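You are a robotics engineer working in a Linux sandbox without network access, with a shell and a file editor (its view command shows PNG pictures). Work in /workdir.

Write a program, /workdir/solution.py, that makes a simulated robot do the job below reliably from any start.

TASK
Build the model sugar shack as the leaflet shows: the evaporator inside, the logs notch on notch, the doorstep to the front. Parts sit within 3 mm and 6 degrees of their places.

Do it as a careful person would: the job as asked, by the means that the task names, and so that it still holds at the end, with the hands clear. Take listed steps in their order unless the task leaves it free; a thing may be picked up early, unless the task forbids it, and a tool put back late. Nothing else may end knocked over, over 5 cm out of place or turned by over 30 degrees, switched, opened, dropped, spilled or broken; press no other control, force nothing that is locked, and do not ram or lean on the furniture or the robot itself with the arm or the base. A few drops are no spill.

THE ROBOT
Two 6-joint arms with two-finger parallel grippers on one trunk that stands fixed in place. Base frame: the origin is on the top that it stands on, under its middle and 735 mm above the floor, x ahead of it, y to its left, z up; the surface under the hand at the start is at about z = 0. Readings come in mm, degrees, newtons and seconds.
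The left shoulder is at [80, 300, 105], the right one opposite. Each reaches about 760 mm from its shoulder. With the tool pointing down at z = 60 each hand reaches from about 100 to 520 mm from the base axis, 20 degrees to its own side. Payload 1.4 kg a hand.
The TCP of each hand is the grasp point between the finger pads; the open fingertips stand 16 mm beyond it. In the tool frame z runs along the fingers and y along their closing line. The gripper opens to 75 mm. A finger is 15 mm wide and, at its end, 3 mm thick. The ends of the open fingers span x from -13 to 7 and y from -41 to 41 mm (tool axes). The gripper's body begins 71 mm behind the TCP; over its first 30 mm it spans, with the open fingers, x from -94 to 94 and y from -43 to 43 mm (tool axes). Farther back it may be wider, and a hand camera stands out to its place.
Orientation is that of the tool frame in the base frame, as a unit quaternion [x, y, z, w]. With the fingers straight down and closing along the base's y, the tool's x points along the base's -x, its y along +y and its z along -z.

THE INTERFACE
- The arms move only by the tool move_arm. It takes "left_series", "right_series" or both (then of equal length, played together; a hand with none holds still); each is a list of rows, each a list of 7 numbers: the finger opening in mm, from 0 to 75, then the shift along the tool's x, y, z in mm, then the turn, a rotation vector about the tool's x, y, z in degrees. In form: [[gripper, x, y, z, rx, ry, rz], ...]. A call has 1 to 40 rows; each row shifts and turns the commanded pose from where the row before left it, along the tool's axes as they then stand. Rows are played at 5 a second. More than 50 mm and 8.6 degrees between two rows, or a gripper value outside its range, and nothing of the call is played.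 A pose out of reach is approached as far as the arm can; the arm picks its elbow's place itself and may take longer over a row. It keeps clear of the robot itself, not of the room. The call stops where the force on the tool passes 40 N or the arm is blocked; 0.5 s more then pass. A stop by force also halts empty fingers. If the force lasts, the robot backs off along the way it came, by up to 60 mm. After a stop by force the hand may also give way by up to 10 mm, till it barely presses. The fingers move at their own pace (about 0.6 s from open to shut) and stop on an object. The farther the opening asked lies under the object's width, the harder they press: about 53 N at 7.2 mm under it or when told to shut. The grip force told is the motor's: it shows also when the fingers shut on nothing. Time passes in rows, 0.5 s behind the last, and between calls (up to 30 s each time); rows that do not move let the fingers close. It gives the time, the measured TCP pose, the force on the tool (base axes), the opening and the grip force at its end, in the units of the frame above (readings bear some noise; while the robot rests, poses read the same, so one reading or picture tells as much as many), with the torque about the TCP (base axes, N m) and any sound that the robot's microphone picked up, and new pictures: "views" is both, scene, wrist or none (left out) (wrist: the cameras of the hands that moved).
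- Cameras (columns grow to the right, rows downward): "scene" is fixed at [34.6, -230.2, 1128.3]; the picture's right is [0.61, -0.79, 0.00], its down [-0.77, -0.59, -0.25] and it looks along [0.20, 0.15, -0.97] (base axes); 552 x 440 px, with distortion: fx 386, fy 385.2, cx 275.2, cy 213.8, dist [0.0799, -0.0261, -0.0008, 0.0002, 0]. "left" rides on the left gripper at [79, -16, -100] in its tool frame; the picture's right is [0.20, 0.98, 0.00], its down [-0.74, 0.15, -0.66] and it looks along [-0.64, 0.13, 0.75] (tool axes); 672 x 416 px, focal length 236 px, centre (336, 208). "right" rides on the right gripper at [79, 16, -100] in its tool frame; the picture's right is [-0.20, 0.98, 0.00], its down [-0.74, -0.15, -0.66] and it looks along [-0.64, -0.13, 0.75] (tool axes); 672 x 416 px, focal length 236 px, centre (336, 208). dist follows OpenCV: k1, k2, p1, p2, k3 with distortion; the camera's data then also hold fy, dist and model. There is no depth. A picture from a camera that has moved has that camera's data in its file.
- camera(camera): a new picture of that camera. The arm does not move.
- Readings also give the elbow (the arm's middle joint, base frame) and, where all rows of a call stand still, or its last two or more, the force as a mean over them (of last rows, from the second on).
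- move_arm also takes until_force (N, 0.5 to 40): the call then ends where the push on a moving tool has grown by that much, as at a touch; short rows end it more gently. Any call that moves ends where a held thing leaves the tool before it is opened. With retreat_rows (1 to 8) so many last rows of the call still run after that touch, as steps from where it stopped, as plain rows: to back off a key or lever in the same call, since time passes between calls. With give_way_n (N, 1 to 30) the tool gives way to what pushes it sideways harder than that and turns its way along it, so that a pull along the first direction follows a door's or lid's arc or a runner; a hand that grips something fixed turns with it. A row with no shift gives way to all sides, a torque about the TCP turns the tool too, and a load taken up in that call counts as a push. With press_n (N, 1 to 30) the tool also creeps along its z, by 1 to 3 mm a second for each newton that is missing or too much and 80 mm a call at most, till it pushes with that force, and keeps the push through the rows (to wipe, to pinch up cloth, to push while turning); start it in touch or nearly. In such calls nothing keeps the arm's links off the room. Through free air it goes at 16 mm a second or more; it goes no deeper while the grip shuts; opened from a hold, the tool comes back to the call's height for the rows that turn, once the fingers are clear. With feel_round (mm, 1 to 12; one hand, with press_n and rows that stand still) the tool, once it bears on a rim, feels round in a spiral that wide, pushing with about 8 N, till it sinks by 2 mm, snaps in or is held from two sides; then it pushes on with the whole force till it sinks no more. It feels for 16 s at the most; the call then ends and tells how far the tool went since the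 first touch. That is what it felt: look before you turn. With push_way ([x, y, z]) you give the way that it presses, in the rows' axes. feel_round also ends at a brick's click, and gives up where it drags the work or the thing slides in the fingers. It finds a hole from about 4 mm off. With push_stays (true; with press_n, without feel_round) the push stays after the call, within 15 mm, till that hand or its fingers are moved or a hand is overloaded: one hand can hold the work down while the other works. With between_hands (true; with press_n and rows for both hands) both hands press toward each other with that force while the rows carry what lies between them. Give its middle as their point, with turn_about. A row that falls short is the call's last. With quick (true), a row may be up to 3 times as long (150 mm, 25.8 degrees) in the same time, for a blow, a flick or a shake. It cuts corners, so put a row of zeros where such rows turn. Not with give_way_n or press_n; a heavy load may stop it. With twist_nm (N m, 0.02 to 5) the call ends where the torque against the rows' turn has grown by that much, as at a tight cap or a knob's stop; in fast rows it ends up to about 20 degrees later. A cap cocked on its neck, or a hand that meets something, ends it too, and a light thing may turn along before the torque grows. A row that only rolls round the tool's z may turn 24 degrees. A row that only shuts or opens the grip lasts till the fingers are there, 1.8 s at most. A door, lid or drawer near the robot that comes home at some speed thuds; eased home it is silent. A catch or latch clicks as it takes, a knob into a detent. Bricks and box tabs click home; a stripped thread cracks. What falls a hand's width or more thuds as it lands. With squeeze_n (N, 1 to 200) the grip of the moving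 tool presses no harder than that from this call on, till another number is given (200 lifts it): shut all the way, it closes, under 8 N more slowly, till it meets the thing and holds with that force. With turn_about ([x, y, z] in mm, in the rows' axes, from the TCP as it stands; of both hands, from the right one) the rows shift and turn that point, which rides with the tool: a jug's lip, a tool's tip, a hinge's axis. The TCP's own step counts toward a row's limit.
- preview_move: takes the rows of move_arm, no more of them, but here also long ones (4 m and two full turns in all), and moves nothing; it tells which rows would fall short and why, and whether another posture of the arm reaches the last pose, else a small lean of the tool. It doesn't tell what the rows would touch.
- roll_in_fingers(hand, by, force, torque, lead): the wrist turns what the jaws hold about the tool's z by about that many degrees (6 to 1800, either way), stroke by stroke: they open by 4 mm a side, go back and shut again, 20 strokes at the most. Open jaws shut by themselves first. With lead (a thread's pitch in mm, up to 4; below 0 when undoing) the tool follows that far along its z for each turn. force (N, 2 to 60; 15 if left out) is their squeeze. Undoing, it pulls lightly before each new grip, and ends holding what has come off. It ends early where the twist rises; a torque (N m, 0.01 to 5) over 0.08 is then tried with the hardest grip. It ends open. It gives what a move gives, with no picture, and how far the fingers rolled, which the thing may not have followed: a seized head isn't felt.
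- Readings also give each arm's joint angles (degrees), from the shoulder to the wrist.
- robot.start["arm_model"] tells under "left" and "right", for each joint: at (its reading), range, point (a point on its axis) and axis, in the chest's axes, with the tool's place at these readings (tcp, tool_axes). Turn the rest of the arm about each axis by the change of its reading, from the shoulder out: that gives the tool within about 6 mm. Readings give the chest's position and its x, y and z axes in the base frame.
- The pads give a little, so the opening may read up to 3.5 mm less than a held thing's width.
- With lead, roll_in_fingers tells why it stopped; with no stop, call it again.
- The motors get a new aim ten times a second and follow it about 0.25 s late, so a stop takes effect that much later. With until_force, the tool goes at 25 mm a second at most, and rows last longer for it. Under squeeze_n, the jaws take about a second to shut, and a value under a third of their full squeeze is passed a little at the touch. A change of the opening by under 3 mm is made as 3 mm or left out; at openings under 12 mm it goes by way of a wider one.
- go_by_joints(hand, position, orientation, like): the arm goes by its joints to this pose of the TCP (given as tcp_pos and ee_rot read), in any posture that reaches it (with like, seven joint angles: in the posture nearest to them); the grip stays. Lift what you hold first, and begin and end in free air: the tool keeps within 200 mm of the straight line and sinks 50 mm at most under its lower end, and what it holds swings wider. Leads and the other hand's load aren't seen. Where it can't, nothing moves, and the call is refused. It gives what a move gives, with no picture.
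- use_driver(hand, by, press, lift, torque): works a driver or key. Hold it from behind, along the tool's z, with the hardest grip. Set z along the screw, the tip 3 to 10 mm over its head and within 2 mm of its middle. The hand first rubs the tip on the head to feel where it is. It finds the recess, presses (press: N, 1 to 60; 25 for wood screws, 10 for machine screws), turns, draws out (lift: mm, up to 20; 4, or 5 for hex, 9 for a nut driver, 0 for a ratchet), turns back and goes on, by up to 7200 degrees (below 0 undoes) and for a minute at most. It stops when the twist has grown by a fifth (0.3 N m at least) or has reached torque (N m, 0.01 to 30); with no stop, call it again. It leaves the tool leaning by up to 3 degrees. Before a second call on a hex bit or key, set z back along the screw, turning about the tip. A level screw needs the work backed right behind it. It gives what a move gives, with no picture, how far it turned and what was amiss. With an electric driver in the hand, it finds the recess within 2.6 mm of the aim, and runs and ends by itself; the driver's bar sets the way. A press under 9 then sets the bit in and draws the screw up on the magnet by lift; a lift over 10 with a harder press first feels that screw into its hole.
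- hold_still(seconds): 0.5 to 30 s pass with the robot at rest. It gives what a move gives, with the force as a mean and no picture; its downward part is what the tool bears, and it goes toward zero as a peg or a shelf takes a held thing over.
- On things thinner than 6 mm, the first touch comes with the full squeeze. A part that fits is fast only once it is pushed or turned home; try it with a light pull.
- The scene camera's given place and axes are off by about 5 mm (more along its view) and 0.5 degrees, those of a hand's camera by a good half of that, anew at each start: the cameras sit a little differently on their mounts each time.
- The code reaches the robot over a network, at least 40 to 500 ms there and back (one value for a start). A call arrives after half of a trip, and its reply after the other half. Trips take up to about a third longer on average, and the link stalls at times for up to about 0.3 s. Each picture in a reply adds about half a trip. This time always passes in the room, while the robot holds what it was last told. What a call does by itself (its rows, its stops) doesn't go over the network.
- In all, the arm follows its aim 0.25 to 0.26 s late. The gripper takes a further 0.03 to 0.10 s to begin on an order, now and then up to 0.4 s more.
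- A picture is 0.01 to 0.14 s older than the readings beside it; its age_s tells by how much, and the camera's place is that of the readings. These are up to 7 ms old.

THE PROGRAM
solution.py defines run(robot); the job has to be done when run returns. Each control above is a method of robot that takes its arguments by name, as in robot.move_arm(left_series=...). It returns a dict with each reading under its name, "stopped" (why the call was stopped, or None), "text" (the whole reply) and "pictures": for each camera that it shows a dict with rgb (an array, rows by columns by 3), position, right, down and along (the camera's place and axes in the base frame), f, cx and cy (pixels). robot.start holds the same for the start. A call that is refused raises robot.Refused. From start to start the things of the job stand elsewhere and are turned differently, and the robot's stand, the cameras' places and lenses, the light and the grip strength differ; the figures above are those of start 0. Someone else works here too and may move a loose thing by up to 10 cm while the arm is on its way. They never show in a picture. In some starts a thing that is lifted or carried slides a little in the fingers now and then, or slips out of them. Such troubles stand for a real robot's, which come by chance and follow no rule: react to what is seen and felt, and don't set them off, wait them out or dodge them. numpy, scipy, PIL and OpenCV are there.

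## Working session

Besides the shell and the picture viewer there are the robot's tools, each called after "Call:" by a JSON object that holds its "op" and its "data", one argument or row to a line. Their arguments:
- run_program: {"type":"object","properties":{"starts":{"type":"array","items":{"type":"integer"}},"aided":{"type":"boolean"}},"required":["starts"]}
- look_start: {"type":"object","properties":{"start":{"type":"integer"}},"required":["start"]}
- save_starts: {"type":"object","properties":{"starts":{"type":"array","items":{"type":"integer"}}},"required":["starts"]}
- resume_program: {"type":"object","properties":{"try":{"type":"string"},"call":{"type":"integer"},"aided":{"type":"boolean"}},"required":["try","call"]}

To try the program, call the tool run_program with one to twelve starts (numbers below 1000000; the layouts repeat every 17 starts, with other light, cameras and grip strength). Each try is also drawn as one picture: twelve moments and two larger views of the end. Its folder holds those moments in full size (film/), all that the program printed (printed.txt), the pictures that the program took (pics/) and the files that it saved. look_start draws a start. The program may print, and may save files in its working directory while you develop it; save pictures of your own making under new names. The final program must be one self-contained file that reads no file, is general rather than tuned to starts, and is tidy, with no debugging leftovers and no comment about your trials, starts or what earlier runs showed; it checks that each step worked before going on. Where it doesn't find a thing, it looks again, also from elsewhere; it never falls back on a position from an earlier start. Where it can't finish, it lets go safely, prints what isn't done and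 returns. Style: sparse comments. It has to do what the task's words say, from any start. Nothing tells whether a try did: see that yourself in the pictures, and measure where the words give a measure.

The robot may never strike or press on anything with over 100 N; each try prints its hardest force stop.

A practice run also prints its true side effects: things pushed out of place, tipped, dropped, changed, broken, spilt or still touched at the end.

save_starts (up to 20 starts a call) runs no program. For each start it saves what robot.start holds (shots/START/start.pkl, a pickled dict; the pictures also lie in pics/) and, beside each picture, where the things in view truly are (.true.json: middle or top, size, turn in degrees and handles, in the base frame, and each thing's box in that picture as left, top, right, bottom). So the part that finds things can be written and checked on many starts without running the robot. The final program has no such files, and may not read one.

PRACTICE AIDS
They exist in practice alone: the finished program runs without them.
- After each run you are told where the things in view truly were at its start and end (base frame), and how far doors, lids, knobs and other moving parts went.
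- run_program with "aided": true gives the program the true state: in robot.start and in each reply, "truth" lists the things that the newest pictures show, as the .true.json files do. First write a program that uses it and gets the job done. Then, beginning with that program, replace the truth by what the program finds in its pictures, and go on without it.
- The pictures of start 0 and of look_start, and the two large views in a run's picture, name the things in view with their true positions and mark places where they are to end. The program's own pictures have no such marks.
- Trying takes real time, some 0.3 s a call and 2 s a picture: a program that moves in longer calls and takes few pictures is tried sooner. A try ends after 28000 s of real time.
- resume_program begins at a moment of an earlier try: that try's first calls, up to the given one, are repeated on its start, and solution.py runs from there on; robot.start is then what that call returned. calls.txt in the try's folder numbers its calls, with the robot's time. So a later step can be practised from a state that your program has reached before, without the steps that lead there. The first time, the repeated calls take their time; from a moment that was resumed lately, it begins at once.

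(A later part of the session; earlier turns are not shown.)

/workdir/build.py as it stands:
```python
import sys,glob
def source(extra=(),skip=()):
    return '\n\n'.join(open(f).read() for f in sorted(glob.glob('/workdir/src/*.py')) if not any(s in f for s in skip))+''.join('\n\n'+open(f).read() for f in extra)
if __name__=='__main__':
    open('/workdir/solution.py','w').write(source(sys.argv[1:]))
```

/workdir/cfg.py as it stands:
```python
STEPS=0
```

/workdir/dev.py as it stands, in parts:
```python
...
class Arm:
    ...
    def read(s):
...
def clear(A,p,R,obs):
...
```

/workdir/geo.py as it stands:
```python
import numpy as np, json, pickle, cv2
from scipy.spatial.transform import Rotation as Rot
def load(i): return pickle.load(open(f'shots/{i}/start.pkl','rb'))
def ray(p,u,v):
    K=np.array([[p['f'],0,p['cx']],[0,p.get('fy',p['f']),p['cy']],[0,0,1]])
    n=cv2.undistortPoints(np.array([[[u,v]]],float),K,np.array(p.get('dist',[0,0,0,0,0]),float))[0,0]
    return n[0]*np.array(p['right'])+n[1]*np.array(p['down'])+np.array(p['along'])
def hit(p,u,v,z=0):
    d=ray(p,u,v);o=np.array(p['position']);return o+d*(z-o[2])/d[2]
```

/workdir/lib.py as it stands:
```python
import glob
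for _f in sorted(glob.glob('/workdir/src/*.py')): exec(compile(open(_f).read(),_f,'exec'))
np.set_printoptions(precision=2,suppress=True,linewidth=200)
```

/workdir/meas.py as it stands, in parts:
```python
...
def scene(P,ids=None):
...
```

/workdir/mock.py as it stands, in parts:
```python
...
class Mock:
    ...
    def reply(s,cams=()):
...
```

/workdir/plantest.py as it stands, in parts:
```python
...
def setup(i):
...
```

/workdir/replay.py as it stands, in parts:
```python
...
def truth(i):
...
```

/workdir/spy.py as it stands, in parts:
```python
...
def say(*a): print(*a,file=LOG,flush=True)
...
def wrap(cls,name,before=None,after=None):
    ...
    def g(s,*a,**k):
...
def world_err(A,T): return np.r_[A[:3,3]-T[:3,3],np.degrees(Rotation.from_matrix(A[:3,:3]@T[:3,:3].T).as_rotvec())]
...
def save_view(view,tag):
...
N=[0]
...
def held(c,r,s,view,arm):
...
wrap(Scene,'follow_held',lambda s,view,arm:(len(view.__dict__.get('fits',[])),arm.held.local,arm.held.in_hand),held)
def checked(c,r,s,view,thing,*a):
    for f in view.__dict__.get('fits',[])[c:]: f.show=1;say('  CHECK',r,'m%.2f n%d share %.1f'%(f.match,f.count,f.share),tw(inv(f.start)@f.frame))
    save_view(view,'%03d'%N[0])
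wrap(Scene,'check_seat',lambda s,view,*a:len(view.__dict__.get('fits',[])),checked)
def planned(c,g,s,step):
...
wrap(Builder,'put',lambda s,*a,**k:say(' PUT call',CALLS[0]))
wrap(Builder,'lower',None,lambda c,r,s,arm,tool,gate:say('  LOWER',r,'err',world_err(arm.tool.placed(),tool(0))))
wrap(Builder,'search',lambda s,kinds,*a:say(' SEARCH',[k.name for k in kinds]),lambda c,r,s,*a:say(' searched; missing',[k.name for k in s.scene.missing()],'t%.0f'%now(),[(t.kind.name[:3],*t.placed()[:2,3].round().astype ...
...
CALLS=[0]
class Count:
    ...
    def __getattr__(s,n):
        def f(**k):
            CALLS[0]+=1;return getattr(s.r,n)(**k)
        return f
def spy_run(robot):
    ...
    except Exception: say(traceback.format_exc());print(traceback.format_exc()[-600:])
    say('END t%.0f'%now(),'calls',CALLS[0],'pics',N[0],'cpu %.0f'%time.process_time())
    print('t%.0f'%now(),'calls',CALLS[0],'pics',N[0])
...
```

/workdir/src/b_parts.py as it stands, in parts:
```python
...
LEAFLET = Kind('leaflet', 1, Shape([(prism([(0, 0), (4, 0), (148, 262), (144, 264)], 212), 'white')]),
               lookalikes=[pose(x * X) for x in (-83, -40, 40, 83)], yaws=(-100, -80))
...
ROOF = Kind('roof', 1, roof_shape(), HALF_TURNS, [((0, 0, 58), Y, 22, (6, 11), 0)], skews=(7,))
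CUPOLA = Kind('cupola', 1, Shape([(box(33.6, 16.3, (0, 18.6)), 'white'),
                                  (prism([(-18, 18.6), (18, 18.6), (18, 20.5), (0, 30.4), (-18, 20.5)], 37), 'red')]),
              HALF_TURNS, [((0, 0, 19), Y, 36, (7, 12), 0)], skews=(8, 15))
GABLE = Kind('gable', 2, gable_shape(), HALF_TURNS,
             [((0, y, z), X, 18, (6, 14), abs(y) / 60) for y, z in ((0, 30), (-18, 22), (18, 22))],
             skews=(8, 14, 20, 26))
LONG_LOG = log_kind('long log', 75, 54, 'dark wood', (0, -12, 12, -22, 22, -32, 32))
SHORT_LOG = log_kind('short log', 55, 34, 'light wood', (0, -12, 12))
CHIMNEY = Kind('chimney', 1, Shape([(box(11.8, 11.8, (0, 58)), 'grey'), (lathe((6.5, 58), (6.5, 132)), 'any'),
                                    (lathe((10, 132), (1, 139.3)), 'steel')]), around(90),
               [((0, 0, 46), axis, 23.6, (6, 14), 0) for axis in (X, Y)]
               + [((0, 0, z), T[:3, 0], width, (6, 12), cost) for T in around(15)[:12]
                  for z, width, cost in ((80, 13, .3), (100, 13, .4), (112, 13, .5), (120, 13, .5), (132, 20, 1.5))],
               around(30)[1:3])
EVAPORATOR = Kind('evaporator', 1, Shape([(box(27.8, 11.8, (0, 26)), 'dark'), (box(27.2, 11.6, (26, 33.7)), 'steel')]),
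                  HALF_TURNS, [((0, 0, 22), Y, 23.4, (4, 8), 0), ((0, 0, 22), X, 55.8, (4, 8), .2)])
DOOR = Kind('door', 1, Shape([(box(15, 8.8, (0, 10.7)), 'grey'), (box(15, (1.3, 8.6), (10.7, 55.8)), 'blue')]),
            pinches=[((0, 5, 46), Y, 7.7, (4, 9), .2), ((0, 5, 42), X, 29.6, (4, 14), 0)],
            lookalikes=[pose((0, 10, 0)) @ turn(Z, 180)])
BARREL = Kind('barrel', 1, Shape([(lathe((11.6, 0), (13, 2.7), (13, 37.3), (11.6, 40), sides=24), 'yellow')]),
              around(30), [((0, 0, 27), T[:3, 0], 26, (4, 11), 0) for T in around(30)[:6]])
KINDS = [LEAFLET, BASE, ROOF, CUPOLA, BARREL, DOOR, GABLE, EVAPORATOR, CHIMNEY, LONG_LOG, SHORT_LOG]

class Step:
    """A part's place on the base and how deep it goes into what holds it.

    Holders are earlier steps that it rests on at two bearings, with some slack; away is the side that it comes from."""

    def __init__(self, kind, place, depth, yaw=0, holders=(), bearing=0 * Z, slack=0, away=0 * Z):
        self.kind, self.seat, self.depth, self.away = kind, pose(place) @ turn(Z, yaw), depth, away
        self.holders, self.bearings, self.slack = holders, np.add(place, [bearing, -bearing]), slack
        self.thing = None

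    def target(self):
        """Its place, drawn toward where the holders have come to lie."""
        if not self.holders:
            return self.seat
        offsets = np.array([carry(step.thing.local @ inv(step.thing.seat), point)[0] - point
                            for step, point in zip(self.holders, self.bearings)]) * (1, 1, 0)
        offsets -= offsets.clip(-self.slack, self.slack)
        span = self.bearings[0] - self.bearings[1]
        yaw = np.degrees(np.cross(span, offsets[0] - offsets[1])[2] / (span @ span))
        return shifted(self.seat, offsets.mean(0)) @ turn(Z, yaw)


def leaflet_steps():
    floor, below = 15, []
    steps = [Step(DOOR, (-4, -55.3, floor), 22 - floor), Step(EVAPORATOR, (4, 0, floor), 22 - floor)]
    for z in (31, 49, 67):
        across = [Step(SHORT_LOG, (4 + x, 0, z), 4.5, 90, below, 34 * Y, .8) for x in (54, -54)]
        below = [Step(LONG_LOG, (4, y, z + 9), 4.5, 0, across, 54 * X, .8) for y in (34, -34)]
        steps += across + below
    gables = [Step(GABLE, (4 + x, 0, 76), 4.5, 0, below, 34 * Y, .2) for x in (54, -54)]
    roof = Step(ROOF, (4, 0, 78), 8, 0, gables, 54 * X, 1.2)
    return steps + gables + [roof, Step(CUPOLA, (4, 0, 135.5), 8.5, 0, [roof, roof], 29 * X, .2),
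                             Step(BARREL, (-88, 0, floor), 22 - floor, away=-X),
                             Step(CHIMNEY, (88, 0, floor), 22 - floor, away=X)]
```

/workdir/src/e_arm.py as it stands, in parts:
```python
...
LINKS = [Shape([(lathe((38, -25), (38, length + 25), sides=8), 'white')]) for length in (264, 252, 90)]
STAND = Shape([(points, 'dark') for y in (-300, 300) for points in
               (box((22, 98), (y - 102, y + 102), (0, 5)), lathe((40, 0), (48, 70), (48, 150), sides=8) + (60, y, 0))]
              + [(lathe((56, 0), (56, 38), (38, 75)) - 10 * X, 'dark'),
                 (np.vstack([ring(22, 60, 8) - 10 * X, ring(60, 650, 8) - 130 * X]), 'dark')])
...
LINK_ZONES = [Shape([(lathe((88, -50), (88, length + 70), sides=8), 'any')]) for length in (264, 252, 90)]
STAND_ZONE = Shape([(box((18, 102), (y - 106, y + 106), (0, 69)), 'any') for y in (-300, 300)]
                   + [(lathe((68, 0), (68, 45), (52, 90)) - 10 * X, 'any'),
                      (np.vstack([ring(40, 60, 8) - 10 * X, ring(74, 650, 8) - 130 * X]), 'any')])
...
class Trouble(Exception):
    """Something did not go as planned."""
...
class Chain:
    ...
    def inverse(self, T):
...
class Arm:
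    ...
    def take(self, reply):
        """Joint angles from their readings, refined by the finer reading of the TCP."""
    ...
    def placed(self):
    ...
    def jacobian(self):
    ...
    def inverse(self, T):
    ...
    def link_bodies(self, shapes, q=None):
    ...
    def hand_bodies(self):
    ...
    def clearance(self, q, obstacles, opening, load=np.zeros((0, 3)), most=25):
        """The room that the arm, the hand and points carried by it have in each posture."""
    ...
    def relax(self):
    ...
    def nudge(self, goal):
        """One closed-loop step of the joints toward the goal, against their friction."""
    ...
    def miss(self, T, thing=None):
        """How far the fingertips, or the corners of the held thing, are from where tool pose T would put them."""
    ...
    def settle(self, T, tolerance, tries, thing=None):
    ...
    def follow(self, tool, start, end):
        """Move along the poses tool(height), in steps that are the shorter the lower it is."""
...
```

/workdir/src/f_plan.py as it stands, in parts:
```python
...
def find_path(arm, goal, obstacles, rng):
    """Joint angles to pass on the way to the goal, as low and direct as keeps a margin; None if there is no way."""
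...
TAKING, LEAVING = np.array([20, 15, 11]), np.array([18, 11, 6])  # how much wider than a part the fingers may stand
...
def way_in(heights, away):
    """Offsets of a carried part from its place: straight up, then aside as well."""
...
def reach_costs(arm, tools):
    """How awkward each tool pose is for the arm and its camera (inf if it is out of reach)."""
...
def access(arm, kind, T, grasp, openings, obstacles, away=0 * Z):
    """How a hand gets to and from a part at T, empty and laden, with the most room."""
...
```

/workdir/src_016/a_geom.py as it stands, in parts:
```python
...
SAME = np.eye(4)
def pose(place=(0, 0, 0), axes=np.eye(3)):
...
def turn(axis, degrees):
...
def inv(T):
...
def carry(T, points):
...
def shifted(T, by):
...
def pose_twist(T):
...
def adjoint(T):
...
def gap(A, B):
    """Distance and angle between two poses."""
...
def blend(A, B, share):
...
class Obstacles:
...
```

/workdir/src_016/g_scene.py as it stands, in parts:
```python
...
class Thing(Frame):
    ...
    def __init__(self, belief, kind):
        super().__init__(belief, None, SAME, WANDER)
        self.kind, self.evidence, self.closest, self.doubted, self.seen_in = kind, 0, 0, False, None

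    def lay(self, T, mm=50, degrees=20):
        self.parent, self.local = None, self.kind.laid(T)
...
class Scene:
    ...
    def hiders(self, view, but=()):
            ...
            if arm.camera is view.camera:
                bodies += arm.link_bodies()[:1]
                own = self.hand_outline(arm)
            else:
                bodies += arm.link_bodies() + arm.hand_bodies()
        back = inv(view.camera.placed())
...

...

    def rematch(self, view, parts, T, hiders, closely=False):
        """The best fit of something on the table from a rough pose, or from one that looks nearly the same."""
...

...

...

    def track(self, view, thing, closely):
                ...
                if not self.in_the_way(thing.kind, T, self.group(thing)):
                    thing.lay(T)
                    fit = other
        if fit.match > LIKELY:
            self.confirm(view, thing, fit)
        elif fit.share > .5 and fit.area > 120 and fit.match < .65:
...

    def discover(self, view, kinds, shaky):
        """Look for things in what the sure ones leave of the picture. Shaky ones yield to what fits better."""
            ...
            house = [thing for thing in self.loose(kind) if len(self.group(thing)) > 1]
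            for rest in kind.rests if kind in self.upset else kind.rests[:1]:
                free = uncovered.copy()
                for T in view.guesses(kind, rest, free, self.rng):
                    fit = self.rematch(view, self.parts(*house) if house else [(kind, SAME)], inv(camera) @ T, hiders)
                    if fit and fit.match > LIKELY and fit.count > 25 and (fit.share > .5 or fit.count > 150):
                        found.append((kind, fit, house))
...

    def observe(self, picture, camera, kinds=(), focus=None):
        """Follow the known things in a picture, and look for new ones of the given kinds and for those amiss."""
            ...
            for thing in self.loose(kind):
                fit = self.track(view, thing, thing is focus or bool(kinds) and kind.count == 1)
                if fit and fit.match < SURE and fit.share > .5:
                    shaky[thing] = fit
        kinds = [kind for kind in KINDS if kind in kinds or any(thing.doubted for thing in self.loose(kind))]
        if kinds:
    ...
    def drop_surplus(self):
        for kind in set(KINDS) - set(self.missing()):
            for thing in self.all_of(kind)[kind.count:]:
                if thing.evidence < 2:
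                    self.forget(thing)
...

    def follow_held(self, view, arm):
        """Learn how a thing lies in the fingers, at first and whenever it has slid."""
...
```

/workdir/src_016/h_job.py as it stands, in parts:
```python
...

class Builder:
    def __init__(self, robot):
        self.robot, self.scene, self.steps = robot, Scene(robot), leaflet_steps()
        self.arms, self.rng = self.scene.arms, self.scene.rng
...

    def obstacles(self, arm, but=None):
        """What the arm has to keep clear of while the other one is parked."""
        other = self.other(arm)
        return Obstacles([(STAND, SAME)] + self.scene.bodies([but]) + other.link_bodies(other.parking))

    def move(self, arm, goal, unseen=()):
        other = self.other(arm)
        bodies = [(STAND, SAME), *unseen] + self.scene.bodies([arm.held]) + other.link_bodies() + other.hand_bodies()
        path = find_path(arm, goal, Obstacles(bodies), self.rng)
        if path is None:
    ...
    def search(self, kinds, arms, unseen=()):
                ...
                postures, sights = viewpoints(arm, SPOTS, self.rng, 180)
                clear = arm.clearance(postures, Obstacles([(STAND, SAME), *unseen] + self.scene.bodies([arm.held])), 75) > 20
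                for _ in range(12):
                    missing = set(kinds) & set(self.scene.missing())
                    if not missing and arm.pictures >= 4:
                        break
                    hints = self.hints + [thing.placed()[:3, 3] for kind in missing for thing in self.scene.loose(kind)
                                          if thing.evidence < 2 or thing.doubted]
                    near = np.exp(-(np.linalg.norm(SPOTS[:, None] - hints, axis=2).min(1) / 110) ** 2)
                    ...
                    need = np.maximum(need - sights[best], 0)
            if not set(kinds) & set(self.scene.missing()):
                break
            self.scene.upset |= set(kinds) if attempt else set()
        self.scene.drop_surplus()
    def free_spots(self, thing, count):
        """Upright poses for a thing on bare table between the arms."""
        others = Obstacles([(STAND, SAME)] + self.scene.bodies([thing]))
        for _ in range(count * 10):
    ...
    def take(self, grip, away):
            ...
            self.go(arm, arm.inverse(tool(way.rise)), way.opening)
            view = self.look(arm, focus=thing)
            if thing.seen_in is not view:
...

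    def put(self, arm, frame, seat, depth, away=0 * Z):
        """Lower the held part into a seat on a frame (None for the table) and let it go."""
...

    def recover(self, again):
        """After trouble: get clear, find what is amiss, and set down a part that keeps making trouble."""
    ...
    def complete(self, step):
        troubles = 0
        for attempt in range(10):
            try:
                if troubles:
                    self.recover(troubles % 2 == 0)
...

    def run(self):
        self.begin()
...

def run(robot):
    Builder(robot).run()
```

```bash
cd /workdir && cat > ed.py <<'E'
def sub(f,a,b,n=1):
    s=open(f).read();assert s.count(a)>=1,(f,a);assert n==0 or s.count(a)==n,(f,a,s.count(a));open(f,'w').write(s.replace(a,b))
def between(f,a,b,new):
    s=open(f).read();i=s.index(a);j=s.index(b,i+1) if b else len(s);open(f,'w').write(s[:i]+new+s[j:])
GEO,B,V,K,A,P,G,H=['/workdir/src/%s.py'%n for n in 'a_geom b_parts c1_vision d_belief e_arm f_plan g_scene h_job'.split()]
E
python3 - <<'E'
from ed import *
between(B,'class Step:',None,'''class Step:
    """A part's seat, how deep it goes into what holds it, and the side from which it comes.

    Holders are earlier steps on which it rests at two bearings, with some slack."""

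    def __init__(self, kind, seat, depth=0, holders=(), bearing=0 * Z, slack=0, away=0 * Z):
        self.kind, self.seat, self.depth, self.away = kind, seat, depth, away
        self.holders, self.bearings, self.slack = holders, seat[:3, 3] + [bearing, -bearing], slack
        self.thing = None

    def target(self):
        """Its seat, drawn toward where the holders have come to lie."""
        if not self.holders:
            return self.seat
        offsets = np.array([carry(step.thing.local @ inv(step.thing.seat), point)[0] - point
                            for step, point in zip(self.holders, self.bearings)]) * (1, 1, 0)
        offsets -= offsets.clip(-self.slack, self.slack)
        span = self.bearings[0] - self.bearings[1]
        yaw = np.degrees(np.cross(span, offsets[0] - offsets[1])[2] / (span @ span))
        return shifted(self.seat, offsets.mean(0)) @ turn(Z, yaw)


def leaflet_steps():
    """The parts in the leaflet's order, with their seats on the base; its front is -y."""
    steps, along = [Step(DOOR, pose((-4, -55.3, 15)), 7), Step(EVAPORATOR, pose((4, 0, 15)), 7)], []
    for z in (31, 49, 67):
        across = [Step(SHORT_LOG, pose((4 + x, 0, z)) @ turn(Z, 90), 4.5, along, 34 * Y, .8) for x in (54, -54)]
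        along = [Step(LONG_LOG, pose((4, y, z + 9)), 4.5, across, 54 * X, .8) for y in (34, -34)]
        steps += across + along
    gables = [Step(GABLE, pose((4 + x, 0, 76)), 4.5, along, 34 * Y, .2) for x in (54, -54)]
    roof = Step(ROOF, pose((4, 0, 78)), 8, gables, 54 * X, 1.2)
    return steps + gables + [roof, Step(CUPOLA, pose((4, 0, 135.5)), 8.5, [roof, roof], 29 * X, .2),
                             Step(BARREL, pose((-88, 0, 15)), 7, away=-X), Step(CHIMNEY, pose((88, 0, 15)), 7, away=X)]
''')
sub(G,"arm.link_bodies()[:1]","arm.link_bodies(LINKS[:1])")
sub(G,"arm.link_bodies() + arm","arm.link_bodies(LINKS) + arm")
sub(G,"""kind, 0, 0, False, None
""","""kind, 0, 0, False, None
        self.seat, self.in_hand, self.tumbled = None, None, False
""")
between(G,"    def rematch(","    def discover(",'''    def rematch(self, view, parts, T, hiders, changes):
        """The best fit of something on the table from a rough pose, or from one that looks nearly the same."""
        kind, camera = parts[0][0], view.camera.placed()

        def loosely(T):
            doubt = self.belief.doubt(adjoint(inv(T)) @ view.camera.jacobian())
            return view.match(parts, T, doubt + on_table(camera @ T, 3 + kind.shape.size / 40, 8), hiders)

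        fit = loosely(T)
        if fit is None or fit.match < .6 or fit.match > .97 and kind.count > 1:
            return fit
        others = [loosely(fit.frame @ change) for change in changes]
        return max([fit] + [other for other in others if other and other.score > 1.02 * fit.score
                            and other.count > .8 * fit.count], key=lambda fit: fit.score)

    def track(self, view, thing, closely):
        fit, group, kind = self.match(view, thing), self.group(thing), thing.kind
        if fit is None:
            return None
        if len(group) > 1 and fit.match > .66:
            return self.confirm(view, thing, fit)
        if fit.share > .4 and (closely or fit.match < SURE):
            other = self.rematch(view, self.parts(thing), fit.frame, self.hiders(view, group),
                                 kind.lookalikes + kind.rolls * (closely and thing.tumbled))
            margin = 1.03 if fit.area > .5 * thing.closest else 1.25
            if other and other.match > LIKELY and other.score > margin * fit.score and other.count > .8 * fit.count:
                T = view.camera.placed() @ other.frame
                if not self.in_the_way(kind, T, group):
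                    thing.lay(T)
                    fit = other
        if fit.match > LIKELY:
            self.confirm(view, thing, fit)
        elif fit.share > .5 and fit.area > 120 and fit.match < .65:
            thing.evidence -= 1 if fit.colour > -.3 else 2.5
            thing.doubted = True
        return fit

''')
sub(G,"""                    fit = self.rematch(view, self.parts(*house) if house else [(kind, SAME)], inv(camera) @ T, hiders)
""","""                    fit = self.rematch(view, parts, inv(camera) @ T, hiders, kind.lookalikes)
""")
sub(G,"""            for rest in kind.rests if""","""            parts = self.parts(*house) if house else [(kind, SAME)]
            for rest in kind.rests if""")
sub(G,"""                    if fit and fit.match > LIKELY and fit.count > 25 and (fit.share > .5 or fit.count > 150):""",
"""                    if fit and fit.match > LIKELY - .06 * len(house) and fit.count > (25 if fit.share > .5 else 150):""")
sub(G,"""                thing.lay(T)
                self.confirm(view, thing, fit)
""","""                thing.lay(T)
                thing.tumbled = kind in self.upset
                self.confirm(view, thing, fit)
""")
sub(G,"kinds=(), focus=None):","kinds=(), focus=()):")
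sub(G,"thing is focus or","thing in focus or")
sub(G,"""        kinds = [kind for kind in KINDS if kind in kinds""","""        for thing in focus:
            fit = thing.parent and self.match(view, thing, spread(.3, .3))
            if fit and fit.match > .72 and fit.count > 40:
                self.confirm(view, thing, fit)
        kinds = [kind for kind in KINDS if kind in kinds""")
sub(G,"""        for kind in set(KINDS) - set(self.missing()):
""","""        for kind in set(KINDS) - set(self.missing()):
            self.upset.discard(kind)
""")
between(G,"    def follow_held(",None,'''    def best_of(self, view, thing, freedoms):
        """Fit a thing with ever more freedom, as long as that explains the picture clearly better."""
        best = self.match(view, thing, spread(.3, .3))
        for freedom in freedoms:
            fit = None if best and best.match > .96 else self.match(view, thing, freedom)
            if fit and (best is None or fit.score > 1.1 * best.score and fit.count > .8 * best.count):
                best = fit
        return best

    def follow_held(self, view, arm):
        """Learn how a thing lies in the fingers, at first and whenever it has slid."""
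        thing = arm.held
        slide = spread((1.5, .1, 1.5), (.15, 3, .15), inv(thing.local)) + spread((0, 0, 4), 0, level_axes(thing.placed()))
        fit = self.best_of(view, thing, [slide, 9 * slide])
        if fit is None or fit.match < .6:
            return
        if thing.in_hand is not None:
            change = pose_twist(inv(thing.in_hand) @ fit.frame)
            if change @ fit.information @ change < .2 * fit.count * fit.score:
                return
        if thing.in_hand is not None or gap(fit.frame, thing.seen_from(view.camera)[0])[0] > 3:
            thing.loosen(slide)
        self.learn(view, thing, fit)
        thing.in_hand = fit.frame

    def release(self, arm, frame, seat):
        thing, arm.held = arm.held, None
        if frame:
            thing.parent, thing.local, thing.seat = frame, seat, seat
            thing.loosen(spread((.8, .8, .4), (.5, .5, .8), level_axes(seat)), 0)
        else:
            thing.lay(thing.placed(), 2, 3)

    def lose(self, thing):
        """A thing has fallen, and may lie any way up."""
        self.upset.add(thing.kind)
        self.forget(thing)

    def check_seat(self, view, thing):
        """Measure a part on the base; False if it lies off its seat."""
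        astray = spread(3, 4, pose(thing.kind.middle))
        fit = self.best_of(view, thing, [astray, 6 * astray])
        if fit is None or fit.match < .6:
            if fit and fit.share > .4 and fit.colour < 0:
                self.lose(thing)
                raise Trouble(f'the {thing.kind.name} has left its place')
            return True
        T = inv(thing.parent.seen_from(view.camera)[0]) @ fit.frame
        ends = thing.kind.middle + np.ptp(thing.kind.shape.corners, axis=0) * np.r_[np.eye(3), -np.eye(3)] * .35
        seated = np.linalg.norm(carry(T, ends) - carry(thing.seat, ends), axis=1).max() < 3.3
        if not seated:
            thing.loosen(astray)
        self.learn(view, thing, fit)
        return seated
''')
sub(H,"""        return Obstacles([(STAND, SAME)] + self.scene.bodies([but]) + other.link_bodies(other.parking))""",
"""        return Obstacles([(STAND_ZONE, SAME)] + self.scene.bodies([but]) + other.link_bodies(LINK_ZONES, other.parking))""")
sub(H,"""        bodies = [(STAND, SAME), *unseen] + self.scene.bodies([arm.held]) + other.link_bodies() + other.hand_bodies()
        path = find_path(arm, goal, Obstacles(bodies), self.rng)""","""        bodies = [(STAND_ZONE, SAME), *unseen, *other.link_bodies(LINK_ZONES), *other.hand_bodies()]
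        path = find_path(arm, goal, Obstacles(bodies + self.scene.bodies([arm.held])), self.rng)""")
sub(H,"kinds=(), focus=None):","kinds=(), focus=()):")
sub(H,"""                clear = arm.clearance(postures, Obstacles([(STAND, SAME), *unseen] + self.scene.bodies([arm.held])), 75) > 20""",
"""                clear = arm.clearance(postures, self.obstacles(arm, arm.held, unseen), 75) > 20""")
sub(H,"def obstacles(self, arm, but=None):","def obstacles(self, arm, but=None, unseen=()):")
sub(H,"""        return Obstacles([(STAND_ZONE, SAME)] + self.scene.bodies([but]) + other.link_bodies(LINK_ZONES, other.parking))""",
"""        bodies = [(STAND_ZONE, SAME), *unseen, *other.link_bodies(LINK_ZONES, other.parking)]
        return Obstacles(bodies + self.scene.bodies([but]))""")
sub(H,"""            if not set(kinds) & set(self.scene.missing()):
                break
            self.scene.upset |= set(kinds) if attempt else set()""","""            missing = set(kinds) & set(self.scene.missing())
            if not missing:
                break
            if attempt:
                self.scene.upset |= missing""")
sub(H,"others = Obstacles([(STAND, SAME)] +","others = Obstacles([(STAND_ZONE, SAME)] +")
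sub(H,"focus=thing)","focus=[thing])")
between(H,"    def put(","    def recover(",'''    def put(self, arm, step, frame):
        """Lower the held part into its seat on a frame (None for the table) and let it go."""
        thing, kind, holders = arm.held, arm.held.kind, list({holder.thing: 0 for holder in step.holders})
        away, aside = frame.placed()[:3, :3] @ step.away if frame else step.away, 0 * Z

        def place(height):
            seat = blend(step.seat, step.target(), np.clip(height - step.depth + 4, 0, 2) / 2)
            return shifted((frame.placed() if frame else SAME) @ seat, way_in(height, away) + aside)

        def tool(height):
            return place(height) @ S @ inv(thing.local)

        for attempt in range(4):
            grasp, obstacles = inv(thing.local), self.obstacles(arm, thing)
            costs = reach_costs(arm, place(0) @ kind.symmetries @ grasp)
            ways = [(access(arm, kind, place(0) @ S, grasp, arm.held_width + LEAVING, obstacles, away), S, cost)
                    for S, cost in zip(kind.symmetries, costs) if cost < np.inf]
            way, S, _ = min(ways, key=lambda way: way[0].cost + way[2], default=(None, None, None))
            if not way or not way.room or attempt == 3:
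                raise Trouble(f'the {kind.name} cannot be put down as it is held')
            if attempt and arm.miss(tool(way.lift)) < 15:
                break
            self.tried = arm, tool(0)
            self.go(arm, arm.inverse(tool(way.lift)))
            self.look(arm, focus=holders)
            if frame and frame.doubted:
                raise Trouble('the base is not where it was')
        arm.settle(tool(way.lift), 2, 3)
        gate = step.depth + 3
        arm.follow(tool, way.lift, gate + 3)
        sight = arm.camera.placed()[:2, 2] @ (1, 1j)
        for offset in RETRIES * sight / abs(sight):
            aside = np.array([offset.real, offset.imag, 0])
            if frame:
                self.look(arm, focus=holders)
                arm.settle(tool(gate + 1.5), .8, 2, thing)
                arm.settle(tool(gate), .45, 6, thing)
            seated = self.lower(arm, tool, gate) or not frame
            for holder in holders:
                holder.loosen(on_table(holder.placed(), .5, .3))
            if seated:
                break
            arm.follow(tool, step.depth, gate + 3)
        else:
            arm.follow(tool, gate + 3, way.lift)
            thing.tumbled = True
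            raise Trouble(f'the {kind.name} does not go into its place')
        arm.relax()
        arm.grip(way.opening)
        self.scene.release(arm, frame, step.seat @ S)
        start = arm.tool.placed()
        arm.follow(lambda height: shifted(start, height * way.way), 0, way.rise)
        return self.look(arm, focus=holders)

    def lower(self, arm, tool, gate):
        """Let the held part down in short steps; False if it is held up on the way."""
        corners = carry(arm.held.local, arm.held.kind.shape.corners)

        def height():
            return (carry(arm.tool.placed(), corners) - carry(tool(0), corners))[:, 2].max()

        for goal in np.r_[np.arange(gate - 2, .5, -2), 0, -.7]:
            arm.nudge(arm.inverse(tool(goal)))
            if height() > goal + 2.8:
                arm.nudge(arm.inverse(tool(goal)))
                if height() > goal + 2.8:
                    break
        return height() < 2.4

    def set_down(self, arm):
        """Put what the hand holds on the table."""
        thing, kind, obstacles = arm.held, arm.held.kind, self.obstacles(arm, arm.held)
        grasp = inv(thing.local)
        spots = np.array([spot @ S for spot in self.free_spots(thing, 150) for S in kind.symmetries])
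        costs = reach_costs(arm, spots @ grasp) + np.linalg.norm((spots - thing.placed())[:, :3, 3], axis=1) / 400
        nearest = [k for k in np.argsort(costs)[:25] if costs[k] < np.inf]
        costs = [costs[k] + access(arm, kind, spots[k], grasp, arm.held_width + LEAVING, obstacles).cost for k in nearest]
        if min(costs, default=np.inf) == np.inf:
            raise Trouble(f'there is no room to set the {kind.name} down')
        self.put(arm, Step(kind, spots[nearest[np.argmin(costs)]]), None)

    def build(self, step):
        """One attempt at a step; True once its part is seated."""
        arm, spot = next((arm for arm in self.arms if arm.held), None), None
        if arm is None:
            grip = self.plan(step)
            arm, spot = grip.arm, grip.spot
            self.take(grip, self.base.placed()[:3, :3] @ step.away * (grip.thing.parent is not None))
        step.thing = arm.held
        if spot is None:
            return self.scene.check_seat(self.put(arm, step, self.base), step.thing)
        self.put(arm, Step(step.kind, spot), None)
        return False

''')
sub(H,"""

class Builder:""","""RETRIES = np.array([0, 0, 1, -1, 1j, -1j]) * 1.2  # offsets along and across the line of sight


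class Builder:""")
between(H,"    def run(self):","def run(robot)",'''    def withdraw(self):
        """Set down what is held and take the hands away."""
        for arm in self.arms:
            for attempt in range(3):
                try:
                    if attempt:
                        self.recover(False)
                    if arm.held:
                        self.set_down(arm)
                    self.park(arm)
                    break
                except (Trouble, self.robot.Refused) as trouble:
                    print(trouble)

    def run(self):
        self.begin()
        self.search(KINDS, self.arms[::-1], [(UNSEEN, SAME)])
        left = list(itertools.dropwhile(self.complete, self.steps))
        self.withdraw()
        print('Not in place: ' + ', '.join(step.kind.name for step in left) if left else 'The sugar shack is built.')


''')
sub(H,"""        troubles = 0
        for attempt in range(10):""","""        troubles = 0
        for arm in self.arms:
            arm.shunned.clear()
        for attempt in range(10):""")
E
cat mock.py | head -80; cat mocktest.py plantest.py
```

```text
from lib import *
import geo
class Mock:
    class Refused(Exception): pass
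    def __init__(s,i):
        s.start=geo.load(i);s.cmd={c:read_pose(s.start,c) for c in('left','right')};s.g={c:75. for c in s.cmd};s.t=0;s.calls=0;s.pics=0;s.block=0
        s.ch={c:Chain(s.start['arm_model'][c],np.array(s.start['chest position'])) for c in s.cmd};s.q={c:s.ch[c].inverse(s.cmd[c]) for c in s.cmd};s.rng=np.random.default_rng(0)
    def track(s,c):
        a=s.ch[c].inverse(s.cmd[c]);r=np.array([.17,.6,.55,.42,.38,.35])*s.rng.uniform(.8,1.2,6);s.q[c]=np.clip(s.q[c],a-r,a+r)
    def reply(s,cams=()):
        o={'stopped':None,'time_s':s.t,'pictures':{c:s.start['pictures'][c] for c in cams}};s.pics+=len(cams);s.calls+=1
        for c,q in s.q.items():
            T=s.ch[c].forward(q);j=s.ch[c].mirrored(q).round(1).tolist();o[c+'_joint angles']=j[:2]+[0]+j[2:]
            o[c+'_tcp_pos']=T[:3,3].round(1).tolist();o[c+'_ee_rot']=Rotation.from_matrix(T[:3,:3]).as_quat().round(3).tolist();o[c+'_opening']=max(s.g[c],s.block if s.g[c]<s.block-5 else 0);o[c+'_force']=[0,0,0];o[c+'_grasp_force']=0
        return o
    def move_arm(s,views='none',**kw):
        cams=[]
        for c in s.cmd:
            rows=kw.get(c+'_series')
            if rows is None: continue
            assert 0<len(rows)<=40
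            for r in rows:
                assert np.linalg.norm(r[1:4])<50 and np.linalg.norm(r[4:])<8.6 and 0<=r[0]<=75,r
                s.cmd[c]=s.cmd[c]@twist_pose(np.r_[r[1:4],np.radians(r[4:])]);s.g[c]=r[0];s.track(c)
            s.t+=.2*len(rows)+.5
            if views=='wrist': cams.append(c)
        return s.reply(cams)
    def go_by_joints(s,hand,position,orientation,like):
        s.cmd[hand]=pose(position,Rotation.from_quat(orientation).as_matrix());s.track(hand);s.t+=.8;return s.reply()
    def camera(s,camera): return {'pictures':{camera:s.start['pictures'][camera]}}
import os,sys;os.environ['OMP_NUM_THREADS']='1';os.environ['OPENBLAS_NUM_THREADS']='1'
import mock,lib,pickle,numpy as np,cv2
from multiprocessing import Pool
def f(i):
    g={};exec(compile(open('/workdir/solution.py').read(),'/workdir/solution.py','exec'),g)
    R=mock.Mock(i);L=pickle.load(open(f'/workdir/shots/{i}/things.pkl','rb'));os.makedirs(f'/tmp/mock{i}',exist_ok=True);os.chdir(f'/tmp/mock{i}')
    Scene=g['Scene'];rgb=np.zeros((8,8,3))
    def observe(s,picture,camera,kinds=(),focus=None):
        if not s.things:
            for k in g['KINDS']:
                for n,T,e in sorted([l for l in L if l[0]==k.name],key=lambda l:-l[2])[:k.count] or [(0,lib.pose((560,-110,0))@lib.turn(lib.Z,-90),0)]:
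                    t=g['Thing'](s.belief,k);t.lay(T,1,1);t.evidence=5;s.things.append(t)
        v=g['Fit'](rgb=rgb,camera=camera)
        for t in s.things: t.seen_in=v
        return v
    Scene.observe=observe;Scene.calibrate=lambda *a:None;Scene.follow_held=lambda *a:None;Scene.check_seat=lambda *a:True;Scene.match=lambda *a:None
    take=g['Builder'].take
    def t(s,gr,*a): R.block=gr.width-1;return take(s,gr,*a)
    g['Builder'].take=t
    exec(open('/workdir/spy.py').read().replace("exec(open('/workdir/cfg.py').read(),cfg)","0"),g);g['spy_run'](R);os.chdir('/workdir')
    T=open(f'/tmp/mock{i}/trace.txt').read().split('\n')
    print(i,[l for l in T if 'TROUBLE' in l or 'END' in l],[l.split()[1] for l in T if 'PLAN' in l and 'spot None' not in l],'max plan cpu',max(float(l.split()[-1]) for l in T if 'PLAN' in l),flush=True)
if __name__=='__main__':
    with Pool(2) as p: p.map(f,[int(a) for a in sys.argv[1:]] or range(17),1)
import os;os.environ['OMP_NUM_THREADS']='1';os.environ['OPENBLAS_NUM_THREADS']='1'
from replay import *
from multiprocessing import Pool
def setup(i):
    S=Scene(Fake(geo.load(i)));L=pickle.load(open(f'shots/{i}/things.pkl','rb'))
    for k in KINDS:
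        for n,T,e in sorted([l for l in L if l[0]==k.name],key=lambda l:-l[2])[:k.count]:
            t=Thing(S.belief,k);t.lay(T,1,1);t.evidence=5;S.things.append(t)
    return S
def f(i):
    S=setup(i);base=S.all_of(BASE)[0];out=[];t0=time.time()
    obst=lambda arm,thing: Obstacles([(STAND,SAME)]+S.bodies([thing]))
    for st in leaflet_steps():
        src={t:t.placed() for t in S.loose(st.kind)}
        g=best_grip(S.arms,st.kind,src,base.placed()@st.seat,obst,base.placed()[:3,:3]@st.away)
        t=g.thing if g else list(src)[0]
        if g:
            out.append('%s%s%.1f%s'%(st.kind.name[:2],g.arm.side[0].upper(),g.cost,'~%d'%round((g.span-g.width)/.6) if g.span>g.width else ''))
        else: out.append(st.kind.name[:2]+'-XXX')
        t.parent,t.local=base,st.seat
    print('%2d'%i,' '.join(out),'%.0fs'%(time.time()-t0),flush=True)
if __name__=='__main__':
    with Pool(2) as p: p.map(f,[int(a) for a in sys.argv[1:]] or range(17),1)
```

```bash
cd /workdir && python3 - <<'E'
from ed import *
S='spy.py'
between(S,"def checked(","wrap(Scene,'check_seat'",'''def truth(view):
    arm=next((a for a in B.arms if a.camera is view.camera),None);T=arm and arm.reply.get('truth')
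    if not T: return
    T=[t for v in T.values() for t in v] if isinstance(T,dict) else T
    for t in T:
        if t['name']=='model base': TB[:]=[t]
    if not TB: return
    b=B.base.placed();yaw=np.degrees(np.arctan2(b[1,0],b[0,0]));y=TB[0]['yaw'];y+=180*round((yaw-y)/180)
    F=pose((*TB[0]['centre'][:2],0))@turn(Z,y);out=[]
    for i,st in enumerate(B.steps):
        if st.thing and st.thing.parent is B.base:
            c=st.kind.shape.corners;c=carry(st.seat,(c.min(0)+c.max(0))/2)[0]
            D=[(carry(inv(F),t['centre'])[0]-c,t) for t in T if st.kind.name in t['name']]
            D=[d for d in D if np.linalg.norm(d[0])<8.5]
            if D: d,t=min(D,key=lambda d:np.linalg.norm(d[0]));TR[i]=d;out.append('%d:%s'%(i,','.join('%.0f'%(v+0.) for v in d.round()+0.))+('/t%s'%t['tilt'] if t.get('tilt') not in (0,180,None) else ''))
    say('  TRUTH base',TB[0]['centre'][:2],y,' '.join(out))
TB=[];TR={}
def checked(c,r,s,view,thing,*a):
    for f in view.__dict__.get('fits',[])[c:]: f.show=1;say('  CHECK',r,'m%.2f s%.3f n%d share %.1f'%(f.match,f.score,f.count,f.share),world_err(inv(thing.parent.seen_from(view.camera)[0])@f.frame,thing.seat))
    say('  SEATS',' '.join('%d:%s'%(i,','.join('%.1f'%v for v in world_err(st.thing.local,st.thing.seat)[:3])) for i,st in enumerate(B.steps) if st.thing and st.thing.parent is B.base and i>=max(k for k,q in enumerate(B.steps) if q.thing is thing)-3))
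    save_view(view,'%03d'%N[0]);truth(view)
''')
sub(S,"lambda c,r,s,arm,tool,gate:say('  LOWER',r,'err',world_err(arm.tool.placed(),tool(0))))","lambda c,r,s,arm,tool,gate:say('  LOWER',r,'err',world_err(arm.tool.placed(),tool(0)),'aim',(tool(gate)-tool(0))[:2,3]))")
sub(S,"""            CALLS[0]+=1;return getattr(s.r,n)(**k)""","""            try: o=getattr(s.r,n)(**k)
            except s.Refused as e: say(' REFUSED',n,e);raise
            CALLS[0]+=1
            for l in o.get('text','').split('\\n'):
                if 'out of reach' in l or 'sound' in l.lower(): say(' TEXT',l[:200])
            return o""")
sub(S,"focus=None","focus=()")
sub(S,"    say('END t%.0f'","    if TR: print('true offsets',' '.join('%d:%s'%(i,','.join('%.0f'%v for v in d.round()+0.)) for i,d in sorted(TR.items()) if np.linalg.norm(d)>2))\n    say('END t%.0f'")
sub('mocktest.py',"focus=None","focus=()")
sub('mocktest.py',"v=g['Fit'](rgb=rgb,camera=camera)","v=g['Fit'](rgb=rgb,camera=camera)")
sub('plantest.py',"obst=lambda arm,thing: Obstacles([(STAND,SAME)]+S.bodies([thing]))","obst=lambda arm,thing: Obstacles([(STAND_ZONE,SAME)]+S.bodies([thing])+S.arms[S.arms[0] is arm].link_bodies(LINK_ZONES,S.arms[S.arms[0] is arm].parking))")
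E
python3 -c "
import json,glob;print(str(json.load(open(glob.glob('shots/0/pics/*scene.true.json')[0])))[:400])"; time python3 plantest.py | sed -E 's/(sh|lo)[LR]0\.[0-9] //g'
```

```text
{'time_s': 0.0, 'things': [{'name': 'model base', 'centre': [340.0, 75.0, 15.0], 'size': [224.0, 148.0, 31.0], 'yaw': -1.0, 'tilt': 0, 'foot_top_z': [0.0, 31.0], 'box': [215, 132, 300, 215]}, {'name': 'short log', 'centre': [295.0, 372.0, 9.0], 'size': [110.0, 18.0, 18.0], 'yaw': -8.0, 'tilt': 0, 'foot_top_z': [0.0, 18.0], 'box': [159, 116, 190, 143]}, {'name': 'short log', 'centre': [504.0, 378.0
 1 doL0.0 evL0.0 loL1.0 loL1.2 gaR2.3~14 gaL4.0~26 roL2.6~7 cuR3.5 baL0.6 chR1.3 5s
 0 doR0.1 evR0.4 loL1.3 gaR1.0 gaR0.4 roL1.0 cuR1.8 baR0.6 chR2.7 5s
 3 doR0.1 evR0.4 loL1.3 loL1.9 gaR1.0 gaR1.0 roL0.6 cuL0.4 baR0.6 chR3.3 7s
 2 doL0.1 evL0.6 loL1.1 gaL4.0~26 gaR2.3~8 roR1.7 cuL1.4 baR0.9 chR4.3 7s
 5 doR0.1 evR0.0 loL1.0 gaR1.7 ga-XXX roL0.4 cuR0.4 baL2.7 chR0.9 6s
 4 doR0.0 evR0.0 loL1.2 loL1.2 gaR0.6 gaR1.1 roR0.3 cuR0.4 baR3.3 chR0.9 8s
 6 doR0.1 evR0.4 loL1.3 loL1.0 gaR1.3 gaR2.5~14 roR1.0 cuL1.0 baR0.8 chR3.3 6s
 7 doR0.0 evR0.0 loL1.3 gaR0.4 gaR2.0 ro-XXX cuL0.4 baR0.9 chR1.5 6s
 8 doR0.1 evR0.0 loL1.5 gaR0.4 gaR1.0~8 roR0.5 cuL0.4 baR0.6 chR1.4 5s
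 9 doR0.4 evR1.0 loR1.0 loL1.5 sh-XXX gaR0.1 gaR1.6~8 roR0.6 cuL1.1 ba-XXX chR0.8 7s
10 doL0.3 evR0.8 loL1.1 loL1.4 gaR0.4 gaR2.1~8 roR1.2 cuR1.8 ba-XXX chR0.9 7s
11 doL0.0 evR0.7 loL1.0 loL1.7 gaL0.4 gaR1.1 roR1.0 cuR1.0 baL0.6 chR1.3 8s
12 doL0.0 evL0.4 loL1.0 lo-XXX gaR0.7 gaR4.1~20 roR2.3 cuL1.0 baL0.6 chR1.0 10s
13 doR0.7 evR0.0 shL2.5 loR1.5 sh-XXX loR1.3 sh-XXX shL3.5 loL1.7 loL1.2 gaR0.1 gaR2.5~20 roR1.7 cuR1.7 baL0.9 chR0.8 8s
14 doR0.0 evR0.2 loR1.2 shR1.5 shL1.3 loR1.2 shL2.2 shL1.3 loR1.6 loR1.7 gaR0.7 gaR0.2 roR0.4 cuR0.4 baR1.8 chR0.9 7s
15 doR1.8 evR0.1 loL1.5 shL1.7 gaR0.6 gaR0.4 roR2.4 cuR2.8 baR0.6 chR2.5 5s
16 doR0.0 evR0.0 loL1.0 shL1.3 gaR0.4 gaR0.3 roL1.0 cu-XXX baL0.6 chR1.8 6s
real	1m2.099s
user	1m52.608s
sys	0m0.312s
```

```bash
cd /workdir && python3 build.py && time python3 mocktest.py 5 7 9 10 12 13 16 2 2>&1 | cut -c1-400
```

```text
Still running in the background as job /tmp/bash_jobs.1000/6f5ed7deab7b (pid 6128).
```

```bash
cd /workdir && cat /tmp/bash_jobs.1000/6f5ed7deab7b/stdout; for i in 5 7 9 10 12 13 16 2; do echo "== $i"; grep "PLAN\|TROUBLE\|END" /tmp/mock$i/trace.txt | grep -v "spot None cpu [0-4]\.[0-9]$" | sed 's/  */ /g' | cut -c1-130 | head -14; done
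```

```text
== 5
 TROUBLE no hand can bring the gable to its place call 599
 TROUBLE no hand can bring the gable to its place call 599
 TROUBLE no hand can bring the gable to its place call 599
 TROUBLE no hand can bring the gable to its place call 599
 TROUBLE no hand can bring the gable to its place call 599
 TROUBLE no hand can bring the gable to its place call 599
 TROUBLE no hand can bring the gable to its place call 599
 TROUBLE no hand can bring the gable to its place call 599
 TROUBLE no hand can bring the gable to its place call 599
 TROUBLE no hand can bring the gable to its place call 599
END t638 calls 601 pics 83 cpu 284
== 7
 PLAN roof right cost 0.1 at [ 449. -211. -0.] grasp [ 1. 0. 63.] w 22 22.0 tilt 10 spot [ 200. -190. -0.] cpu 0.8
 TROUBLE the right arm finds no free way call 783
END t847 calls 824 pics 112 cpu 23
== 9
 PLAN short log left cost 0.3 at [199. 336. 9.] grasp [ 2. 0. 14.] w 18 18.0 tilt 10 spot [140. 32. 9.] cpu 10.6
 TROUBLE no hand can bring the barrel to its place call 764
 TROUBLE no hand can bring the barrel to its place call 764
 TROUBLE no hand can bring the barrel to its place call 764
 TROUBLE no hand can bring the barrel to its place call 764
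 TROUBLE no hand can bring the barrel to its place call 764
 TROUBLE no hand can bring the barrel to its place call 764
 TROUBLE no hand can bring the barrel to its place call 764
 TROUBLE no hand can bring the barrel to its place call 764
 TROUBLE no hand can bring the barrel to its place call 764
 TROUBLE no hand can bring the barrel to its place call 764
END t820 calls 766 pics 102 cpu 248
== 10
 PLAN barrel right cost 0.0 at [ 425. -445. 0.] grasp [-0. -0. 32.] w 26 26.0 tilt 0 spot [ 147. -107. 0.] cpu 8.2
END t903 calls 832 pics 112 cpu 274
== 12
 TROUBLE no hand can bring the long log to its place call 523
== 13
 PLAN short log left cost 0.2 at [416. 415. 9.] grasp [ 0. 0. 12.] w 18 18.0 tilt 0 spot [220. -59. 9.] cpu 4.3
 PLAN short log left cost 0.2 at [237. 348. 9.] grasp [-0. 0. 12.] w 18 18.0 tilt 0 spot [224. -8. 9.] cpu 5.8
 PLAN short log left cost 0.2 at [272. 283. 9.] grasp [-0. 0. 12.] w 18 18.0 tilt 0 spot [225. -33. 9.] cpu 11.9
 PLAN gable right cost 2.5 at [ 412. -591. 0.] grasp [ -0. -21. 31.] w 18 30.0 tilt 28 spot None cpu 6.7
END t1022 calls 937 pics 120 cpu 329
== 16
 PLAN cupola right cost 1.7 at [ 486. -226. 0.] grasp [ 0. 0. 28.] w 36 40.8 tilt 8 spot [ 249. -159. 0.] cpu 3.0
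END t882 calls 828 pics 112 cpu 350
== 2
 PLAN gable right cost 0.1 at [ 294. -305. 0.] grasp [-0. 0. 32.] w 18 18.0 tilt 10 spot [174. 142. 0.] cpu 0.5
 PLAN gable right cost 2.3 at [ 443. -260. 0.] grasp [-0. 1. 32.] w 18 22.8 tilt 31 spot None cpu 12.6
 PLAN chimney right cost 0.2 at [ 449. -317. 0.] grasp [ 0. -1. 48.] w 23.6 23.6 tilt 20 spot [235. 142. 0.] cpu 18.3
 TROUBLE the right arm finds no free way call 818
 PLAN chimney right cost 0.9 at [ 449. -317. 0.] grasp [ 1. 0. 104.] w 13 13.0 tilt 20 spot [259. 94. 0.] cpu 26.6
END t933 calls 909 pics 116 cpu 427
```

```bash
cd /workdir && kill -- -$(cat /tmp/bash_jobs.1000/6f5ed7deab7b/pid); cat > t38.py <<'E'
from plantest import *
for i in range(17):
    S=setup(i);out=[]
    Z_=Obstacles([(STAND_ZONE,SAME)])
    for t in S.things:
        if t.kind is LEAFLET: continue
        d=Z_.clearance(carry(t.placed(),t.kind.skin)[None],0,99,False)[0]
        if d<60: out.append('%s(%.0f,%.0f,%.0f°) %.0f'%(t.kind.name,*t.placed()[:2,3],yaw(t.placed()),d))
    print(i,out)
E
python3 t38.py
```

```text
0 ['barrel(135,-129,-137°) 52', 'long log(173,242,84°) 55']
1 ['gable(209,-298,-61°) 54', 'long log(205,255,130°) 47']
2 ['long log(190,350,-72°) 57']
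3 ['cupola(95,54,130°) 29', 'gable(19,-155,129°) 15', 'long log(165,257,-99°) 42', 'short log(171,376,14°) 13']
4 ['base(245,-76,46°) 52']
5 ['base(162,-35,-88°) 30', 'gable(126,-307,177°) 12']
6 []
7 ['door(174,-167,-111°) 59', 'long log(180,260,72°) 46', 'short log(189,370,5°) 32']
8 ['long log(196,247,-125°) 44']
9 ['long log(192,164,123°) 42', 'short log(199,336,17°) 42']
10 []
11 ['gable(143,-103,-4°) 37', 'evaporator(170,-213,64°) 45', 'long log(158,313,102°) 31']
12 ['cupola(171,146,-14°) 34', 'long log(157,270,-75°) 27']
13 ['gable(136,-481,-118°) 42']
14 ['door(161,-215,62°) 44']
15 []
16 ['base(240,64,-19°) 49', 'barrel(105,-152,175°) 29']
```

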